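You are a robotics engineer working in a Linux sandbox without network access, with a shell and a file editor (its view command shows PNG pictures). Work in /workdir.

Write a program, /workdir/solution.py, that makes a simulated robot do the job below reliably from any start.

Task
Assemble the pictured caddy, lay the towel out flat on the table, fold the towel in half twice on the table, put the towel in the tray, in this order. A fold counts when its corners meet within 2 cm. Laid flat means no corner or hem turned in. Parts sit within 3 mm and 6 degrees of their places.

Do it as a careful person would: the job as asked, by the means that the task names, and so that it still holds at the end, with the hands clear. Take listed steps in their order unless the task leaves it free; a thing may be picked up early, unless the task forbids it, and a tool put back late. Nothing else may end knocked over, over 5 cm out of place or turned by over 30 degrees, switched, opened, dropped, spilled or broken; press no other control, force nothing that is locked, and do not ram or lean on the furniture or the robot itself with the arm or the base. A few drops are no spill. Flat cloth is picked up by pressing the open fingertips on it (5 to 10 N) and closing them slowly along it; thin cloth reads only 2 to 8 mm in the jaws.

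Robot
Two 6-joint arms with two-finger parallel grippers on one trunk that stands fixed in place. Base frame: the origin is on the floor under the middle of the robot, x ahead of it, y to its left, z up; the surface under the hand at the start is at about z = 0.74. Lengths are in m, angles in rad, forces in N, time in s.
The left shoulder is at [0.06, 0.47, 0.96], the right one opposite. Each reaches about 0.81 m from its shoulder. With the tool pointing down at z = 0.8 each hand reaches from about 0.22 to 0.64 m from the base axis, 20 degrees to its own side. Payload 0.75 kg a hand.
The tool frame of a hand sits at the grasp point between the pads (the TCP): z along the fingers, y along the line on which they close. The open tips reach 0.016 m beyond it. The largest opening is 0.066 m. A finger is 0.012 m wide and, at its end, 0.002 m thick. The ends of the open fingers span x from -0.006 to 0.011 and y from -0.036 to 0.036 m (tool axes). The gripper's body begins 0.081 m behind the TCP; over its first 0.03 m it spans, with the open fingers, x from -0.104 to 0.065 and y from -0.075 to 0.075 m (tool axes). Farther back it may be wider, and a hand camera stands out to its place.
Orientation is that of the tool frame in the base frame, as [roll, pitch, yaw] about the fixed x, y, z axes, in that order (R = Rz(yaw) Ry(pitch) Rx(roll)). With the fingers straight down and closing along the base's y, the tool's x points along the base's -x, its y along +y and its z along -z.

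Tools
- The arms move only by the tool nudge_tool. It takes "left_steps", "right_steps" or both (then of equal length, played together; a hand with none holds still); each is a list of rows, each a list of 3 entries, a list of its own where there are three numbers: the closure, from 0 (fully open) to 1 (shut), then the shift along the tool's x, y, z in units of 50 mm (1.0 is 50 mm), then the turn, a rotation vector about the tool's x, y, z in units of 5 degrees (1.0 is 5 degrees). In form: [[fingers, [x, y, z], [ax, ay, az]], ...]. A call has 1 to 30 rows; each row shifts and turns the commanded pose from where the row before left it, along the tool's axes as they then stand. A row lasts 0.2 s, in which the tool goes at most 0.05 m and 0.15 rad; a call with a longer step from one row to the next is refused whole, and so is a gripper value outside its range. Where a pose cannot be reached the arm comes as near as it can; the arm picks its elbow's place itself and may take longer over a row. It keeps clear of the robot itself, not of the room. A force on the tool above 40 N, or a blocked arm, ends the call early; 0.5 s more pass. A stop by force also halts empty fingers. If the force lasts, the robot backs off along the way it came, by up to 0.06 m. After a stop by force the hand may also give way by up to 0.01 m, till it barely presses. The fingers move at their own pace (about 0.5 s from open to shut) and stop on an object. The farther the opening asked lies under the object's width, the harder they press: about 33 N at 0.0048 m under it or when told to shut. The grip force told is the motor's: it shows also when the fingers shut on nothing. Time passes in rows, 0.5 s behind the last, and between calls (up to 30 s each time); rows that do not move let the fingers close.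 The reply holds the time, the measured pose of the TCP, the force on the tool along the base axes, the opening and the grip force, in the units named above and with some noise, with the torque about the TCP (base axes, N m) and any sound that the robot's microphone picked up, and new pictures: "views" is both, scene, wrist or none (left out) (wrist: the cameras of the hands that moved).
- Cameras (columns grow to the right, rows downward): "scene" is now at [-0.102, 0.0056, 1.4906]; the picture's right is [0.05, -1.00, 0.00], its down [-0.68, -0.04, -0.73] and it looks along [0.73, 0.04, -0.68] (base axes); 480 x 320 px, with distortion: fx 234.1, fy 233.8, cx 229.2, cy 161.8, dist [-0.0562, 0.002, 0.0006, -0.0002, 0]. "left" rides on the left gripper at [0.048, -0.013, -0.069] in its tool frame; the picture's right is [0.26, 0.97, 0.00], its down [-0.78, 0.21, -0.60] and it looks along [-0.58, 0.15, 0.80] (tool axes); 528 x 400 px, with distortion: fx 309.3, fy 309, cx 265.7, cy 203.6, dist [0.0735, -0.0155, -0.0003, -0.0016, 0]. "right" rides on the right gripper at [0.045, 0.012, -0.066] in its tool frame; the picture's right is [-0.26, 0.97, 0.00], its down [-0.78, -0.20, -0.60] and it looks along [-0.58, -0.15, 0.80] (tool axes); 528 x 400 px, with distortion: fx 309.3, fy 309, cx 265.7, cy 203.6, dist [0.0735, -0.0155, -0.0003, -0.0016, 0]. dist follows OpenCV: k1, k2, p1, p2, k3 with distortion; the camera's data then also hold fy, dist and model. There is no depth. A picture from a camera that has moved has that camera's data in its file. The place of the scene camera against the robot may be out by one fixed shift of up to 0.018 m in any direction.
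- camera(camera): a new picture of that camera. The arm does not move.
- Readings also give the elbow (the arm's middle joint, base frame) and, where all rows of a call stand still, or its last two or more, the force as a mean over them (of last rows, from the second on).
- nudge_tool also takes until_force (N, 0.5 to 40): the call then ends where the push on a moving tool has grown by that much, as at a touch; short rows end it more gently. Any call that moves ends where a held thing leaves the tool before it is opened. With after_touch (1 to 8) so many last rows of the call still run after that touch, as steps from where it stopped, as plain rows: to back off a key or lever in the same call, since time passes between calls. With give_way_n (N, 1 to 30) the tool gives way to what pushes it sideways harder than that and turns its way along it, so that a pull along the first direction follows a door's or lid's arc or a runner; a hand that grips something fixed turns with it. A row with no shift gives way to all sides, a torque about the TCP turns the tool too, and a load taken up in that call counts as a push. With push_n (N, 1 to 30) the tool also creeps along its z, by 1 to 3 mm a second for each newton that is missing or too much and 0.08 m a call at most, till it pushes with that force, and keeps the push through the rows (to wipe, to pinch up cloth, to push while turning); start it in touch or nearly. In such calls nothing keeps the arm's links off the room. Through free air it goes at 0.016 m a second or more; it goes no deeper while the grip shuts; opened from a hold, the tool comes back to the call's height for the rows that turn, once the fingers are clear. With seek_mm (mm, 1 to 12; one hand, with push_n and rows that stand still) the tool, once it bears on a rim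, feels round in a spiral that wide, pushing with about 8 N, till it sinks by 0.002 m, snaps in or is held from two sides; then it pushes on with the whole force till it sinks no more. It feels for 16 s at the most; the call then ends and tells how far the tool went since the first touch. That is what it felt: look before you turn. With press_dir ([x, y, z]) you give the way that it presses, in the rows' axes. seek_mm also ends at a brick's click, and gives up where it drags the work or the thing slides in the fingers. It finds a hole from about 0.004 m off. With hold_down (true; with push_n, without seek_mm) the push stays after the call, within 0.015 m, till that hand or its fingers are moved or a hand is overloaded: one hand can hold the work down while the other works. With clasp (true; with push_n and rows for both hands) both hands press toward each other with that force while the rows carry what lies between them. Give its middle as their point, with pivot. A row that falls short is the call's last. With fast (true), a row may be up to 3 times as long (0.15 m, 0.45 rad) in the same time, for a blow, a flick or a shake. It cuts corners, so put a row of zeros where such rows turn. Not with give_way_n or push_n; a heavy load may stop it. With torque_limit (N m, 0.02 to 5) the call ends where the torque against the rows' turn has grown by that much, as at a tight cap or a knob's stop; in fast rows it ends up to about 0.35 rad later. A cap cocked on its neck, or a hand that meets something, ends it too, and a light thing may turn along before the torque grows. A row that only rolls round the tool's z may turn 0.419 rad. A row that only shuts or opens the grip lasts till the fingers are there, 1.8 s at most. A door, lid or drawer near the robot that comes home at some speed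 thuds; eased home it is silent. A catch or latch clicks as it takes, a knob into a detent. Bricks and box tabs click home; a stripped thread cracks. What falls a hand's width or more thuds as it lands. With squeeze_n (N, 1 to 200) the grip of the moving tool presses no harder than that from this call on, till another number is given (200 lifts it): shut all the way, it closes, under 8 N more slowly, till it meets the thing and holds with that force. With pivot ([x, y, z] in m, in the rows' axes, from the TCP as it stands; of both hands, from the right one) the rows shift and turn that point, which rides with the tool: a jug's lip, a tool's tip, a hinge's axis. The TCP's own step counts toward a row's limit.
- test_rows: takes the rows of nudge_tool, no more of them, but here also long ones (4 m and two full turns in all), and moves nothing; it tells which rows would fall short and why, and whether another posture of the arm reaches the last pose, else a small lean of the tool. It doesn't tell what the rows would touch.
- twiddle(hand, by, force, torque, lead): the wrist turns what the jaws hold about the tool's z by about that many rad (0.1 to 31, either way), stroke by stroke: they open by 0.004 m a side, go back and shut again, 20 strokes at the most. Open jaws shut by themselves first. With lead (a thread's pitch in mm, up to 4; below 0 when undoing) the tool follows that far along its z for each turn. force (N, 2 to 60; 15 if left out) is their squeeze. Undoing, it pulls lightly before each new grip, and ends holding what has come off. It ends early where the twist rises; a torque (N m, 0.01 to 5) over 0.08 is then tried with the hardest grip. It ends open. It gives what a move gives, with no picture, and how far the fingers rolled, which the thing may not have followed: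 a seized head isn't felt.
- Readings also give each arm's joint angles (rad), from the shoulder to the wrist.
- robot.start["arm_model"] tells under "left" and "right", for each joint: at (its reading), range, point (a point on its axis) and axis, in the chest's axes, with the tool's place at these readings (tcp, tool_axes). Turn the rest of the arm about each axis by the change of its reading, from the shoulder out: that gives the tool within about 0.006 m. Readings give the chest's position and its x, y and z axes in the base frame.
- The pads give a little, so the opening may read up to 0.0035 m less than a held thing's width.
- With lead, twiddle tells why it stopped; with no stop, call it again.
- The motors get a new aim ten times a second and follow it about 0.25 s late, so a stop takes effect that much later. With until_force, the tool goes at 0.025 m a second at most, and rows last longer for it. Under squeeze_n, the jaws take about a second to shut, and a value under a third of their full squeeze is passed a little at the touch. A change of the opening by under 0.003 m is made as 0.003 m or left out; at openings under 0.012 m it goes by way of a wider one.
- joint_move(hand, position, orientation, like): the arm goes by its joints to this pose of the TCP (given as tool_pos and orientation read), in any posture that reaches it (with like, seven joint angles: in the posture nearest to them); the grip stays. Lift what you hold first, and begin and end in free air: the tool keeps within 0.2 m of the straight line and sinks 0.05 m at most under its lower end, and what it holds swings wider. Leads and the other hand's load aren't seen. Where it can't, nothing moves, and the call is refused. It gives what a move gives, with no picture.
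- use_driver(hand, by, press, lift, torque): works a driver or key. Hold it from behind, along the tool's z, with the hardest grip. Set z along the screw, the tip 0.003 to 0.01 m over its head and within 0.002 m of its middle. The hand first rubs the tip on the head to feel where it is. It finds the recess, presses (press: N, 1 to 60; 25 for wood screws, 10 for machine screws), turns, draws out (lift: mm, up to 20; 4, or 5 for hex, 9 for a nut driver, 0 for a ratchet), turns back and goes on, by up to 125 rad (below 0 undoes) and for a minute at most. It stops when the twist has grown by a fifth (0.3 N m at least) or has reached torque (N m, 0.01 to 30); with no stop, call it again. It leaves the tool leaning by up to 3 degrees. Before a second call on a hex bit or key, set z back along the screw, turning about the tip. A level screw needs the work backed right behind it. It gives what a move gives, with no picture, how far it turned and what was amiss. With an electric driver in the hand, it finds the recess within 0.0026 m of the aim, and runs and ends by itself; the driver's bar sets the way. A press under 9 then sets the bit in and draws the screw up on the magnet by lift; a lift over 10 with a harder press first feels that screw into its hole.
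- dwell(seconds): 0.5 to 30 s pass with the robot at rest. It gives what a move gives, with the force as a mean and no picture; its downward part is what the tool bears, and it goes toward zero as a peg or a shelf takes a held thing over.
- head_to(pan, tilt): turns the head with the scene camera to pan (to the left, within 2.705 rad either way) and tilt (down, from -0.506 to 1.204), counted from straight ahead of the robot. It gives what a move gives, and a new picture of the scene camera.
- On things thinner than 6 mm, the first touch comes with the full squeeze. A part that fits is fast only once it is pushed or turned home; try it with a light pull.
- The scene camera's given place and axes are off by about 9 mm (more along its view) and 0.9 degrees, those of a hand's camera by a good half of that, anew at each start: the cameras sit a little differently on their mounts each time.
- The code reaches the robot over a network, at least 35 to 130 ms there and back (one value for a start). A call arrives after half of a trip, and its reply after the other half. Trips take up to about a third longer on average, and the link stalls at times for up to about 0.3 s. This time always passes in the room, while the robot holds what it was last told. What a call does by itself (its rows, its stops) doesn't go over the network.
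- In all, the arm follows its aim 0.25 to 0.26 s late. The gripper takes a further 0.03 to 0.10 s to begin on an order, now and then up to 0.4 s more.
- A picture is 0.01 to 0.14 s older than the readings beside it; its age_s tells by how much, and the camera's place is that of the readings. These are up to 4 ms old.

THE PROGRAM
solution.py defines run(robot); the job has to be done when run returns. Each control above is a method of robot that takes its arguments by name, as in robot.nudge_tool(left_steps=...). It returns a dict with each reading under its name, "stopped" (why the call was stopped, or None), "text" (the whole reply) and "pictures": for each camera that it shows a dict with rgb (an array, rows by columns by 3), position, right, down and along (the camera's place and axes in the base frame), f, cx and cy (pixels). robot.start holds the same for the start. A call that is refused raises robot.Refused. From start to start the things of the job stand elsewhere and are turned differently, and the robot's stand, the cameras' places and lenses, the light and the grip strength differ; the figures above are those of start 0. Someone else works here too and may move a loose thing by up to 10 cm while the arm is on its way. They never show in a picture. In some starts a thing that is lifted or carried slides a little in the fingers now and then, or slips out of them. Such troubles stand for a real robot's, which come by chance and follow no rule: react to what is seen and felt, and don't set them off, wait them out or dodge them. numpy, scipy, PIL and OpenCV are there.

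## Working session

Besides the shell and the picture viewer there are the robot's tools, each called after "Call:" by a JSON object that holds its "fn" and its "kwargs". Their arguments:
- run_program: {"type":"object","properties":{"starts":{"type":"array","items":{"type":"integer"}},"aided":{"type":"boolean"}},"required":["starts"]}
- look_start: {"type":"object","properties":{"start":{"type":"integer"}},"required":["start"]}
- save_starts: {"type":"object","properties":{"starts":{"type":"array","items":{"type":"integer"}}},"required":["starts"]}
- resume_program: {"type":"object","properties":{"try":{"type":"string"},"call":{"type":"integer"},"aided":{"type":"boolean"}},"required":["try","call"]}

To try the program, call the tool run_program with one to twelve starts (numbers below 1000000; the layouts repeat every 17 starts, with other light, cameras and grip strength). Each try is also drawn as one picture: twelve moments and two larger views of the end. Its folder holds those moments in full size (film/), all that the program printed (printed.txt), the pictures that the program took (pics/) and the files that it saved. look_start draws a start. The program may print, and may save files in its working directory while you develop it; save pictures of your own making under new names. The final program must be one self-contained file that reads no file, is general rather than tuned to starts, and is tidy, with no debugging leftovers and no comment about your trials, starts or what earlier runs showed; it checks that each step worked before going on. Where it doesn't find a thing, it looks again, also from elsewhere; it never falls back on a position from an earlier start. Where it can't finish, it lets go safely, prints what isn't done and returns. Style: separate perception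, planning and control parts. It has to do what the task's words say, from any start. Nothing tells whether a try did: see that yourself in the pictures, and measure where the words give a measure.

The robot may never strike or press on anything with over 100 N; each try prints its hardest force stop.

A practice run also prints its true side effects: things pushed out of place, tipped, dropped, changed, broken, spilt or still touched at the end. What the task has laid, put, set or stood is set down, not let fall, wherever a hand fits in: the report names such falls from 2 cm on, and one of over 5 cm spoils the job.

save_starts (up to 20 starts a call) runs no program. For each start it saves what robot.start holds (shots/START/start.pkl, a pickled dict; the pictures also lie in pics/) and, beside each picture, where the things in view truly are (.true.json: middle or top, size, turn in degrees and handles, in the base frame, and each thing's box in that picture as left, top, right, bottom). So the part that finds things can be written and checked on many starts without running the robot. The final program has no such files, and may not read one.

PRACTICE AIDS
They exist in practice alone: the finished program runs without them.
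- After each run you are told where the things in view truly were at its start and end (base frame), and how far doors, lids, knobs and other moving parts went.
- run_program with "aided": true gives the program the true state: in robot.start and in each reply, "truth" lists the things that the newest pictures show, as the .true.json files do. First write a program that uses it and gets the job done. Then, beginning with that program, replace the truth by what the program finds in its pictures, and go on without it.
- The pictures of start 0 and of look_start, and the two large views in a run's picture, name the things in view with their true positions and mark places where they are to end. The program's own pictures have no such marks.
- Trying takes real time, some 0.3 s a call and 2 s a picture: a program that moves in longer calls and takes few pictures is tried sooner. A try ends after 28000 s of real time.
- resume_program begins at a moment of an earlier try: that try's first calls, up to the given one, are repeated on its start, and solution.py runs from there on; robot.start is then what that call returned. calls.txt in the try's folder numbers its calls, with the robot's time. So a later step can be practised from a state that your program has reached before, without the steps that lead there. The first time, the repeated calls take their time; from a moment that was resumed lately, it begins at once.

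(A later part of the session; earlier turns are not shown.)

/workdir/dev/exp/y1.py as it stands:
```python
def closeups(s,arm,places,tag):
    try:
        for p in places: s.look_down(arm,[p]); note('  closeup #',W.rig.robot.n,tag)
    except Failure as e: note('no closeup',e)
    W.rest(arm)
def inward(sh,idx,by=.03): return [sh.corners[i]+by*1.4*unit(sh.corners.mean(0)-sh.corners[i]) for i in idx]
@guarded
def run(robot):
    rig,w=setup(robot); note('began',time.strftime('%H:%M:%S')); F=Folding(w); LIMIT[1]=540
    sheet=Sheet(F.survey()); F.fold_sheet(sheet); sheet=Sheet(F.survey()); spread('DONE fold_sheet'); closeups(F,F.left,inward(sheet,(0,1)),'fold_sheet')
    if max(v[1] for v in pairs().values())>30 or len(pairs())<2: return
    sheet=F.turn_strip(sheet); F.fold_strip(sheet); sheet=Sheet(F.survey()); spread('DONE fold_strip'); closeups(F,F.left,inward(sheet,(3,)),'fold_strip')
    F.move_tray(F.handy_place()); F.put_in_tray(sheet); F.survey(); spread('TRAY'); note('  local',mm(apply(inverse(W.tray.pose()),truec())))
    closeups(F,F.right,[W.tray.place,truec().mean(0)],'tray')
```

```bash
cd /workdir; cat src/30_planning* src/40_control*
```

```text
# ======================================================================================
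# Planning: postures from which to look and to grasp
# ======================================================================================

def feasible(plan, *arguments):
    """Whether a planning function finds what it is asked for."""
    with contextlib.suppress(Failure):
        return plan(*arguments) is not None
    return False


def resting_posture(side):
    """Folded back over the arm's own stand, out of the scene camera's view of the work."""
    return np.array([0.45 if side == "left" else -0.6, -0.75, 1.85, 0.0, 1.75, 0.0])


def gaze(eye_in_tool, eye, target, roll):
    """A tool pose whose camera stands at `eye` and shows the target in the part of its picture
    that the fingers leave free. With roll 0 the fingers close across the base's x axis."""
    sight = unit(eye_in_tool[:3, :3] @ [0.0, -0.33, 1.0])
    start = pointing_down(roll)
    wanted = unit(np.asarray(target) - eye)
    axis = np.cross(start @ sight, wanted)
    rotation = turn(unit(axis) * np.arctan2(length(axis), start @ sight @ wanted)) @ start
    return pose(rotation, eye - rotation @ eye_in_tool[:3, 3])


def clear_of_stand(joints):
    """Whether the fingers and the gripper keep their distance from the plate and the post under the shoulder."""
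    x, y, z = apply(forward(joints), [[0, 0, -0.01], [-0.02, 0, -0.125]]).T
    plate = np.hypot(np.maximum(x - 0.067, 0), np.maximum(z + 0.177, 0))
    post = np.hypot(np.maximum(np.hypot(x, y) - 0.04, 0), np.maximum(z + 0.08, 0))
    return (np.minimum(plate, post) > [0.122, 0.157]).all()


def comfortable(joints):
    """Whether a posture exists and keeps the wrist away from its singular and end positions."""
    return joints is not None and joints[4] > 0.3 and abs(joints[3]) < 1.5 and abs(joints[5]) < 2.7 and clear_of_stand(joints)


def survey_postures(model, eye_in_tool, targets, low, high, count):
    """Postures, as different as can be, that look at the targets from within a box."""
    random = np.random.default_rng(0)
    found = []
    for attempt in range(1500):
        which = attempt % len(targets)
        eye = random.uniform(low, high)
        sight = targets[which] - eye
        tool = gaze(eye_in_tool, eye, targets[which], random.uniform(-2.4, 2.4))
        joints = model.solve(tool)
        steep = -sight[2] > 0.6 * length(sight)
        if comfortable(joints) and abs(joints[5]) < 1.7 and steep and tool[2, 2] < -0.5:
            found.append((which, joints))
    chosen = []
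    for turn_number in range(count):
        options = [q for which, q in found if which == turn_number % len(targets)] or [q for _, q in found]
        if not options:
            raise Failure("no posture from which to look")
        weights = np.array([1.5, 1.5, 1.5, 1.0, 1.0, 0.6])
        chosen.append(max(options, key=lambda q: min((length((q - c) * weights) for c in chosen), default=0)))
    return chosen


def viewing(model, eye_in_tool, target, start):
    """The posture nearest to `start` from which the hand's camera looks down on a place as steeply as it can."""
    homeward = unit(point(model.shoulder[:2, 3] - target[:2], 0))
    for back in np.arange(0, 0.3, 0.02):
        postures = [model.solve(gaze(eye_in_tool, target + back * homeward + 0.19 * UP, target, roll)) for roll in np.linspace(-2, 2, 9)]
        if postures := [joints for joints in postures if comfortable(joints) and stretch(joints) < 0.595]:
            return min(postures, key=lambda joints: length(joints - start))
    raise Failure("no posture from which to look")


def shortest_tour(start, postures):
    """The postures in an order that always goes on to the nearest."""
    postures, tour = list(postures), [start]
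    while postures:
        tour.append(postures.pop(int(np.argmin([length(q - tour[-1]) for q in postures]))))
    return tour[1:]


FINGER_ENDS = np.array([[-0.003, 0, FINGER_TIP], [0.009, 0, FINGER_TIP]])
HOUSING = np.array(list(itertools.product(np.linspace(-0.104, 0.065, 5), np.linspace(-0.075, 0.075, 5), (-0.081, -0.111))))


def fingertips(tool):
    """The place between the fingertips, at the height of their lowest end."""
    ends = apply(tool, FINGER_ENDS)
    return point(ends.mean(0), ends[:, 2].min())


def clears(model, tool):
    """Whether the gripper's body stays above what stands on the table."""
    corners = apply(tool, HOUSING)
    return (corners[:, 2] > model.floor(corners)).all()


def usable(model, tool):
    return comfortable(model.solve(tool)) and clears(model, tool)


def stretch(joints):
    return length(links(joints)[1][1])


def upright_yaw(tool):
    """The yaw that the tool has once its fingers are swung straight down."""
    axis = np.cross(tool[:3, 2], -UP)
    return bearing(-turn(unit(axis) * np.arctan2(length(axis), -tool[2, 2])) @ tool[:3, 0])


SCOOP = 3.4  # how many times as steep a sweeping hand gets as it shuts


def pinch_pose(model, options, z=TABLE, tilt=0.0, sweep=0.0, like=None, least_lean=-0.75):
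    """The easiest pose with the fingertips on the level z, for one of the options (cost, place,
    heading from the outer to the inner finger). `tilt` lowers the outer finger, `sweep` is
    the way that the hand goes as it shuts; the yaw stays within a quarter turn of `like`."""
    found = []
    for cost, place, axis in options:
        for yaw, lean in itertools.product((axis + np.pi / 2, axis - np.pi / 2), np.arange(least_lean, 0.96, 0.05)):
            if like is not None and abs(wrap(yaw - like)) > np.pi / 2:
                continue
            level, tipping = pointing_down(yaw, lean, yaw), -tilt * heading(axis + np.pi / 2)
            tool = standing(point(place, z), turn(tipping) @ level)
            ends = [standing(point(place, z) + sweep * heading(axis), turn(steeper * tipping) @ level)
                    for steeper in np.linspace(1, SCOOP, 4 if sweep else 1)]
            if all(usable(model, each) for each in (tool, shifted(tool, 0.04 * UP), ends[0])):
                joints, cramped = model.solve(tool), sum(not usable(model, end) for end in ends[1:])
                found.append((cost + abs(lean) + 0.15 * abs(joints[5]) + 12 * max(0, stretch(joints) - 0.57) + 0.2 * cramped, tool))
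    if not found:
        raise Failure("a place on the towel is out of reach")
    return min(found, key=lambda entry: entry[0])[1]


def standing(place, rotation):
    """The tool pose that has the fingertips at a place."""
    return pose(rotation, place - fingertips(pose(rotation)))


def backed_off(model, tool, distance):
    """A posture from which the hand's camera sees the place of the fingertips of a pose."""
    for back in (distance, 0.75 * distance, 0.5 * distance):
        joints = model.solve(tool @ pose(position=(back / 3, 0, -back)))
        if comfortable(joints):
            return joints
    return model.solve(shifted(tool, 0.04 * UP))


def swerves(axis, widest):
    """Headings round a wanted one, each with a cost that grows with its distance from it."""
    return [(2 * abs(swerve), axis + swerve) for swerve in widest * np.linspace(-1, 1, 9)]


def reaching(model, place, rotation, near=None, relaxed=0.585):
    """A posture with the fingertips at a place, for which the tool leans outward from the given
    rotation no more than it takes to keep the wrist within `relaxed` of the shoulder. Near the
    table the hand also turns its slim side down."""
    outward, posture = bearing(place - model.shoulder[:3, 3]), None
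    spare = np.clip(wrap(outward - upright_yaw(pose(rotation))), -0.6, 0.6)
    for lean in np.arange(0, 1.9, 0.02):
        tools = (standing(place, turn(lean * heading(outward - np.pi / 2)) @ rot_z(share * spare) @ rotation)
                 for share in np.linspace(0, 1, 7))
        tool = next((tool for tool in tools if clears(model, tool)), None)
        joints = None if tool is None else model.solve(tool, near)
        if joints is not None and joints[4] > 0.2:
            posture = joints
            if stretch(joints) < relaxed:
                break
    return posture
# ======================================================================================
# Control: moving the soft arms exactly, gripping, taking pictures
# ======================================================================================

ROW_TIME = 0.2
FRICTION = np.array([3.3, 17.0, 9.0, 3.5, 4.3, 4.5]) * 1e-3    # how far each joint trails its command
COMPLIANCE = np.array([2.1, 2.4, 1.1, 3.5, 3.5, 3.5]) * 1e-3   # rad that a joint gives per N m


def sag(joints, force):
    """How far the joints give under the arm's weight and a force on the tool."""
    axes, pivots = joint_axes(joints)
    (_, _, tool), (elbow, wrist, tcp) = links(joints)
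    loads = [(elbow / 2, -11.0 * UP, 2), ((elbow + wrist) / 2, -12.4 * UP, 3),
             (wrist + 0.08 * tool[:, 2], -11.0 * UP, 6), (tcp, force, 6)]
    torques = np.zeros(6)
    for place, load, carried_by in loads:
        torques[:carried_by] += (np.cross(place - pivots, load) * axes).sum(1)[:carried_by]
    return COMPLIANCE * torques


class Motion:
    """A planned run of one arm: for each row the joint angles, opening and force of pressing."""

    def __init__(self, arm):
        self.arm = arm
        self.steps = [(arm.joints, arm.opening, arm.press)]

    @property
    def tool(self):
        return self.arm.model.tool(self.steps[-1][0])

    def add(self, path, opening=None, press=None):
        _, old_opening, old_press = self.steps[-1]
        opening = old_opening if opening is None else opening
        press = old_press if press is None else press
        for share, joints in zip(np.linspace(0, 1, len(path) + 1)[1:], path):
            self.steps.append((joints, old_opening + share * (opening - old_opening),
                               old_press + share * (press - old_press)))
        return self

    def rows_to(self, target, speed):
        distance, angle = separation(self.tool, target)
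        return max(1, int(np.ceil(max(distance / speed, angle / 0.6) / ROW_TIME)))

    def line(self, target, speed=0.15, rows=None, **changes):
        """Goes on to a pose along a straight line."""
        start, path = self.tool, [self.steps[-1][0]]
        rows = rows or self.rows_to(target, speed)
        for share in np.linspace(0, 1, rows + 1)[1:]:
            joints = self.arm.model.solve(blend(start, target, share), path[-1])
            if joints is None:
                raise Failure(f"the {self.arm.side} arm cannot reach {target[:3, 3].round(2)}")
            path.append(joints)
        return self.add(path[1:], **changes)

    def shift(self, shift, speed=0.15, **options):
        return self.line(shifted(self.tool, shift), speed, **options)

    def swing(self, joints, speed=0.2, **changes):
        """Goes on to a posture by turning all joints evenly."""
        start = self.steps[-1][0]
        tools = [forward(q) for q in np.linspace(start, joints, 9)]
        distance, angle = np.sum([separation(a, b) for a, b in zip(tools, tools[1:])], 0)
        rows = int(np.ceil(max(distance / speed, angle / 0.6, np.abs(joints - start).max() / 0.9, 0.01) / ROW_TIME))
        return self.add(np.linspace(start, joints, rows + 1)[1:], **changes)

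    def reach(self, place, rotation, near=None, **options):
        joints = reaching(self.arm.model, place, rotation, near, **options)
        if joints is None:
            raise Failure(f"the {self.arm.side} arm cannot reach {place.round(2)}")
        return joints

    def turn_to(self, place, rotation):
        """The angle through which the tool turns on its way to a place."""
        return separation(self.tool, self.arm.model.tool(self.reach(place, rotation)))[1]

    def carry(self, place, rows, rotation):
        """Takes the fingertips straight to a place and the tool as near to a rotation as it gets there."""
        start, end, path = self.tool, self.arm.model.tool(self.reach(place, rotation)), [self.steps[-1][0]]
        for share in np.linspace(0, 1, rows + 1)[1:]:
            between = fingertips(start) + share * (place - fingertips(start))
            path.append(self.reach(between, blend(start, end, share)[:3, :3], path[-1], relaxed=FULL_STRETCH))
        return self.add(path[1:])

    def goto(self, tool, speed=0.25, **changes):
        """Swings to the posture for a pose."""
        joints = self.arm.model.solve(tool)
        if joints is None:
            raise Failure(f"the {self.arm.side} arm cannot reach {tool[:3, 3].round(2)}")
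        return self.swing(joints, speed, **changes)

    def wait(self, rows, **changes):
        return self.add([self.steps[-1][0]] * rows, **changes)

    def commands(self):
        """Poses to command, which lead the planned ones by the joints' friction and sag."""
        commands = []
        for (before, _, _), (joints, opening, press) in zip(self.steps, self.steps[1:]):
            loaded = sag(joints, press * UP)
            effort = joints - before + np.clip(sag(joints, 0 * UP) - loaded, -5e-4, 5e-4)
            lead = FRICTION * np.clip(effort / 5e-4, -1, 1)
            commands.append((self.arm.model.shoulder @ forward(joints + lead - loaded), opening))
        return commands


class Arm:
    """One arm with its gripper and camera."""

    def __init__(self, rig, side):
        self.rig, self.side = rig, side
        self.model = ArmModel(side)
        self.camera = Camera(rig.reading["pictures"][side], self.model, self.joints, self.width)
        self.opening, self.press = OPENING, 0.0
        self.command = None

    def read(self, name):
        return np.array(self.rig.reading[f"{self.side}_{name}"], float)

    @property
    def joints(self):
        stated = pose(Rotation.from_euler("xyz", self.read("orientation")).as_matrix(), self.read("tool_pos"))
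        angles = self.read("joint angles")[[0, 1, 3, 4, 5, 6]]
        if self.side == "left":
            angles *= [-1, 1, 1, -1, 1, -1]
        exact = backward(inverse(self.model.shoulder) @ stated, angles, 0.605)
        return angles if exact is None or np.abs(exact - angles).max() > 0.05 else exact

    @property
    def tool(self):
        return self.model.tool(self.joints)

    @property
    def width(self):
        return float(self.read("grip_width"))

    @property
    def tips(self):
        return fingertips(self.tool)

    @property
    def holds(self):
        return bool(self.opening == 0 and self.width > 0.001)

    def plan(self):
        return Motion(self)

    def take_over(self):
        """Makes the commanded pose known by commanding the pose at which the arm stands."""
        joints = self.joints
        self.command = self.model.shoulder @ forward(joints - sag(joints, 0 * UP))
        angles = Rotation.from_matrix(self.command[:3, :3]).as_euler("xyz")
        self.rig.call("joint_move", hand=self.side, position=self.command[:3, 3].tolist(),
                      orientation=angles.tolist(), like=self.read("joint angles").tolist())

    def row(self, command, opening):
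        step = inverse(self.command) @ command
        rotation = turn_vector(step[:3, :3])
        self.command = self.command @ pose(turn(rotation), step[:3, 3])
        return [float(np.clip(1 - opening / OPENING, 0, 1)), (step[:3, 3] / 0.05).tolist(),
                (rotation / np.radians(5)).tolist()]

    def settle(self, target, tolerance=0.0007):
        """Corrects what is left of the way to a pose."""
        for _ in range(3):
            distance, angle = separation(self.tool, target)
            if distance < tolerance and angle < 15 * tolerance:
                return
            self.rig.play(self.plan().line(target, 0.05))

    def land(self, target, tolerance=0.0006, axes=(1, 1, 0)):
        """Comes straight down to a pose again and again, each time allowing for the last miss along
        some axes, till it is met."""
        aim = target
        for _ in range(4):
            error = (self.tool - target)[:3, 3] * axes
            if length(error) < tolerance:
                return
            aim = shifted(aim, -np.clip(error, -0.004, 0.004))
            self.rig.play(self.plan().shift(0.005 * UP, rows=2).line(shifted(aim, 0.005 * UP), rows=2).line(aim, rows=3))

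    def view(self, picture):
        return View(self.camera, picture, self.joints, self.width)

    def look(self):
        return self.view(self.rig.call("camera", camera=self.side)["pictures"][self.side])


class Rig:
    """The robot: both arms and the scene camera."""

    def __init__(self, robot):
        self.robot = robot
        self.reading = dict(robot.start)
        self.camera = Camera(self.reading["pictures"]["scene"])
        self.left, self.right = Arm(self, "left"), Arm(self, "right")

    def call(self, tool, **arguments):
        try:
            reply = getattr(self.robot, tool)(**arguments)
        except self.robot.Refused as refusal:
            raise Failure(f"{tool} was refused: {refusal}") from refusal
        self.reading.update(reply)
        return reply

    def look(self):
        return View(self.camera, self.call("camera", camera="scene")["pictures"]["scene"])

    def aim_head(self):
        self.camera = Camera(self.call("head_to", pan=0.0, tilt=0.85)["pictures"]["scene"])

    def grip(self, arms, opening, rows, **options):
        """Opens or shuts the fingers evenly over some rows, while the arms keep still."""
        steps = {}
        for arm in arms:
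            openings = np.linspace(max(arm.opening, arm.width), opening, rows + 1)[1:].clip(0, OPENING)
            steps[f"{arm.side}_steps"] = [[1 - float(each) / OPENING, [0, 0, 0], [0, 0, 0]] for each in openings]
            arm.opening = opening
        if self.call("nudge_tool", **steps, **options)["stopped"]:
            self.call("nudge_tool", **{side: own[-1:] for side, own in steps.items()}, **options)
            for arm in arms:
                arm.command, arm.press = None, 0.0

    def play(self, *motions, look=False, **options):
        """Runs the motions of one or both arms together; with `look`, returns their views."""
        count = max(len(motion.steps) for motion in motions)
        tracks = []
        for motion in motions:
            if motion.arm.command is None:
                motion.arm.take_over()
            commands = motion.wait(count + 1 - len(motion.steps)).commands()
            tracks.append(commands[:-1] + commands[-2:-1] * 2 + commands[-1:])
        rows = {motion.arm: [] for motion in motions}
        for aims in zip(*tracks):
            starts = [arm.command for arm in rows]
            gaps = np.array([separation(start, aim) for start, (aim, _) in zip(starts, aims)])
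            parts = max(1, int(np.ceil((gaps / [0.049, 0.147]).max() / (3 if options.get("fast") else 1))))
            for part in range(1, parts + 1):
                for arm, start, (aim, opening) in zip(rows, starts, aims):
                    rows[arm].append(arm.row(blend(start, aim, part / parts), opening))
        for motion in motions:
            _, motion.arm.opening, motion.arm.press = motion.steps[-1]
        total = len(rows[motions[0].arm])
        for first in range(0, total, 30):
            steps = {f"{arm.side}_steps": own[first:first + 30] for arm, own in rows.items()}
            if look and first + 30 >= total:
                options["views"] = "wrist"
            reply = self.call("nudge_tool", **steps, **options)
            if reply["stopped"] or "out of reach" in reply["text"]:
                for arm in rows:
                    arm.command, arm.press = None, 0.0
                raise Stopped(f"a move ended early: {reply['stopped'] or 'it fell short'}")
        return [arm.view(reply["pictures"][arm.side]) for arm in rows] if look else None
```

```bash
cd /workdir; cat dev/wrap.py dev/tw.py exp/w10.py exp/y1.py dev/build.py dev/r.sh; ls /tmp/src_054 /tmp/src_051
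```

```text
import pickle, time, traceback, os
np.set_printoptions(precision=4,suppress=True,linewidth=200)
def note(*a):
    with open('notes.txt','a') as f: print(*a,file=f)
LIMIT=[1e9,1e9]; T0=time.time()
class Log:
    def __init__(s,robot):
        s.r=robot; s.Refused=robot.Refused; s.start=robot.start; s.n=0; s.truth={}; s.f=open('log.pkl','wb'); s.put('start',{},robot.start)
    def put(s,n,k,r):
        pickle.dump((n,k,r),s.f); s.f.flush()
        for t in r.get('truth',[]): s.truth[t['name']]=t
    def __getattr__(s,n):
        def f(**k):
            t=time.time(); r=getattr(s.r,n)(**k); r['wall']=time.time()-t; s.n+=1; s.put(n,k,r)
            if r.get('t',0)>LIMIT[0] or time.time()-T0>LIMIT[1]: raise RuntimeError('time limit')
            if r.get('stopped'): note('  stop #',s.n,r['stopped'][:70])
            return r
        return f
def guarded(fn):
    def run(robot):
        cv2.setNumThreads(1); t=time.time()
        try: fn(Log(robot))
        except Exception as e: note(traceback.format_exc()); print('EXC',repr(e)[:100])
        note('wall',round(time.time()-t),'cpu',round(time.process_time()))
    return run
def unknowns_of(rig): return rig.left.model.unknowns+rig.right.model.unknowns+[rig.camera.mount]
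def save_state(w,key):
    rig=w.rig; pickle.dump(([u.value for u in unknowns_of(rig)],[b.pose() for b in (w.tray,w.near_edge,w.left_edge)],w.toMine,rig.camera.seat,rig.camera.wood),open(key,'wb'))
def load_state(w,key):
    rig=w.rig; vals,poses,w.toMine,rig.camera.seat,rig.camera.wood=pickle.load(open(key,'rb'))
    for u,v in zip(unknowns_of(rig),vals): u.value[:]=v
    w.tray,w.near_edge,w.left_edge=[Body(s,p) for s,p in zip((TRAY,TABLE_EDGE,TABLE_EDGE),poses)]
def setup(robot,fresh=False):
    global W
    num=os.getcwd().split('start')[-1]; key='/workdir/dev/cache/h%s.pkl'%num; k0='/workdir/dev/cache/start_%s.pkl'%num; now=robot.start
    if now['t']>0: robot.start=pickle.load(open(k0,'rb'))
    else: pickle.dump(now,open(k0,'wb'))
    rig=Rig(robot); W=w=Workplace(rig); rig.reading.update(now); w.number=int(num)
    for a in (rig.left,rig.right): a.opening=0. if a.read('gripper_force')>3 or a.width<.001 else min(a.width+.0003,OPENING)
    if os.path.exists(key) and not fresh:
        if now['t']==0: rig.aim_head(); w.rest(rig.left,rig.right)
        load_state(w,key); w.leaflet=Body(LEAFLET,pickle.load(open(key+'l','rb'))) if os.path.exists(key+'l') else spot_leaflet(rig.look())
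    else:
        w.calibrate(); note('cal',[round(b.support,2) for b in (w.tray,w.near_edge,w.left_edge)])
        R=rot_z(w.near_edge.yaw-np.pi); w.toMine=np.eye(4); t=robot.truth.get('tray') or robot.truth.get('towel tray')
        if t: w.toMine=pose(R,w.tray.place-R@point(t.get('centre') or t['top'],TABLE))
        save_state(w,key); pickle.dump(w.leaflet.pose(),open(key+'l','wb'))
    return rig,w
def corners(w,tag='',look=True):
    if 'towel' not in w.rig.robot.truth: return note(tag,'#',w.rig.robot.n)
    if look: w.rig.look()
    t=w.rig.robot.truth['towel']; c=apply(w.toMine,t['own_corners'])
    note(tag,'#',w.rig.robot.n,'t',round(w.rig.reading['t']),((c-[0,0,TABLE])*1000).round().astype(int).tolist(),'open',t.get('lies_open'),'top',t['top_z'])
    return c
def after(owner,name,fn):
    old=owner[name] if isinstance(owner,dict) else getattr(owner,name)
    def new(*a,**k):
        r=old(*a,**k); fn(r,*a,**k); return r
    if isinstance(owner,dict): owner[name]=new
    else: setattr(owner,name,new)
mm=lambda x:np.round(np.array(x)*1000).astype(int).tolist()
def truec(): return apply(W.toMine,W.rig.robot.truth['towel']['own_corners']) if 'towel' in W.rig.robot.truth else np.zeros((4,3))
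def _pinched(r,rig,poses,bite):
    rig.look(); c=truec()
    for a,T in poses.items():
        a.look(); d=c-a.tips; k=np.linalg.norm(d,axis=1).argmin()
        note('  pinch #',rig.robot.n,a.side[0],mm(bite[:2]),'at',mm(fingertips(T)[:2]),'ax',round(np.degrees(bearing(T[:3,1]))),'lean',round(np.degrees(np.arccos(min(1,-T[2,2])))),'w',a.width,'c',k,mm(d[k]),[mm(x) for j,x in enumerate(d) if j!=k and length(x)<.06])
after(globals(),'pinch',_pinched)
after(Sheet,'__init__',lambda r,s,o:o.area>.03 and s.flaw<.035 and note('  sheet',mm(s.sides),'yaw',round(np.degrees(s.yaw)),'flaw',mm(s.flaw),'blunt',mm([t.bluntness for t in s.tips]),'ang',[round(np.degrees(t.angle)) for t in s.tips],'area',round(o.area/TOWEL_LENGTH/TOWEL_WIDTH,2)))
after(Hem,'__init__',lambda r,s,o,y:s.length>.3 and note('  hem',mm(s.length),'wav',mm(s.waviness),[round(np.degrees(t.angle)) for t in s.tips],s.neat,'area',round(o.area/TOWEL_LENGTH/TOWEL_WIDTH,2)))
after(globals(),'uppermost_peak',lambda r,*a:note('  left peak on top #',W.rig.robot.n,r))
after(TowelHands,'survey',lambda r,s:corners(W,'survey',False))
after(Spreading,'trail',lambda r,s,*a:(corners(W,'trail',False),r and note('  tail',mm(s.lane.local(r[0].place)),'dist',mm(length(r[0].place-s.left.tips[:2])),'angle',round(np.degrees(r[0].angle)))))
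after(Spreading,'lay_diagonal',lambda r,s,m:corners(W,'diagonal',False))
after(Spreading,'upper_peak',lambda r,s,o:note('  peak',mm(r.place),round(np.degrees(r.angle))))
after(Spreading,'free_corner',lambda r,s,o:note('  free',mm(r[0].place),round(np.degrees(r[0].angle)),round(r[0].roughness*1000,1)))
def report(f): note('RETRY #',W.rig.robot.n,f,'<-',' '.join(x.name for x in traceback.extract_tb(f.__traceback__) if x.name!='new'))
after(Spreading,'fling_flat',lambda r,s,x:note('MOVE fling',mm(x)))
after(Spreading,'turn_hem_in',lambda r,s,x:note('MOVE turn',mm(x)))
_so=smooth_out
def smooth_out(rig,arms,out):
    corners(W,'  before wipe'); note('   tips',[mm(a.tips-[0,0,TABLE]) for a in arms]); _so(rig,arms,out)
def spread(tag):
    c=truec(); D=np.linalg.norm(c[:,None]-c[None],axis=2); note(tag,'#',W.rig.robot.n,'t',round(W.rig.reading['t']),pairs(),W.rig.robot.truth.get('towel',{}).get('lies_open'))
after(TowelHands,'slide_corner',lambda r,s,a,c:note('MOVE slide',a.side,mm(s.lane.local(c))))
after(Spreading,'fetch',lambda r,s,o:note('MOVE fetch'))
after(TowelHands,'hang',lambda r,s,t:note('  hang',mm([r,s.span]),s.left.read('ft_force').round().tolist()))
after(globals(),'far_corners',lambda r,o,g,y:note('  far #',W.rig.robot.n,mm(r),'guess',mm(g),'true',mm(truec()[:,:2])))
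after(globals(),'left_out',lambda r,v,t:note('  left_out #',W.rig.robot.n,r))
after(Folding,'turn_strip',lambda r,s,sh:r and (spread('DONE turn_strip'),note('  strip',mm([s.lane.local(c) for c in r.corners]))))
after(Folding,'turn_round',lambda r,s,*a:note('MOVE drag',round(np.degrees(a[3]))))
after(Workplace,'follow_tray',lambda r,s,v:(s.tray is not getattr(s,'old',s.tray) and note('TRAY MOVED',s.tray.place,s.old.place),setattr(s,'old',s.tray)))
after(Folding,'advance',lambda r,s,sh,step,size:spread('DONE '+step.__name__))
def pairs():
    c=truec(); return {f'{i}{j}':mm([length(c[i,:2]-c[j,:2]),length(c[i]-c[j])]) for i in range(4) for j in range(i) if length(c[i]-c[j])<.12}
def pairs():
    c=truec(); return {f'{i}{j}':mm([length(c[i,:2]-c[j,:2]),length(c[i]-c[j])]) for i in range(4) for j in range(i) if length(c[i]-c[j])<.12}
after(Folding,'move_tray',lambda r,s,g:note('  tray at',mm(s.place.tray.place),round(s.place.tray.yaw,2),'goal',mm(g)))
_up=unpinch
def unpinch(rig,arms,out,op):
    corners(W,'  before unpinch'); [a.look() for a in arms]; note('   tips',[mm(a.tips-[0,0,TABLE]) for a in arms],[a.width for a in arms]); _up(rig,arms,out,op); corners(W,'  after unpinch')
after(Folding,'holds_on',lambda r,s,c,sh,sp,d:getattr(s,'seen',None) is not c and (setattr(s,'seen',c),note('  aim at',mm(c),'true',mm(truec()[:,:2]),'shift',mm(sh))))
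# build.py final  -> solution.py from src/ ; build.py NAME -> library + dev/exp/NAME.py (dev wrapper)
import sys,glob
src=[open(f).read().strip('\n') for f in sorted(glob.glob('/workdir/src/*.py'))]
lib='\n\n\n'.join(src)+'\n'
open('/workdir/dev/lib.py','w').write(lib)
if len(sys.argv)>1:
    if sys.argv[1]=='final': open('/workdir/solution.py','w').write(lib)
    else:
        open('/workdir/solution.py','w').write(lib+'\n\n'+open('/workdir/dev/wrap.py').read()+'\n'+open('/workdir/dev/tw.py').read()+'\n'+open('/workdir/dev/ex.py').read()+'\n'+open('/workdir/dev/cw.py').read()+'\n'+open(f'/workdir/dev/exp/{sys.argv[1]}.py').read())
#!/bin/bash
cd /workdir; f=$1; shift; python3 dev/$f.py "$@"
/tmp/src_051:
00_head.py
10_geometry.py
20_fit.py
22_things.py
23_parts.py
24_cloth.py
30_planning.py
32_lane.py
34_grasps.py
40_control.py
42_cloth.py
50_task.py
52_caddy.py
54_towel.py
60_run.py

/tmp/src_054:
00_head.py
10_geometry.py
20_fit.py
22_things.py
23_parts.py
24_cloth.py
30_planning.py
32_lane.py
34_grasps.py
40_control.py
42_cloth.py
50_task.py
52_caddy.py
54_towel.py
60_run.pycat: exp/w10.py: No such file or directory
cat: exp/y1.py: No such file or directory
```

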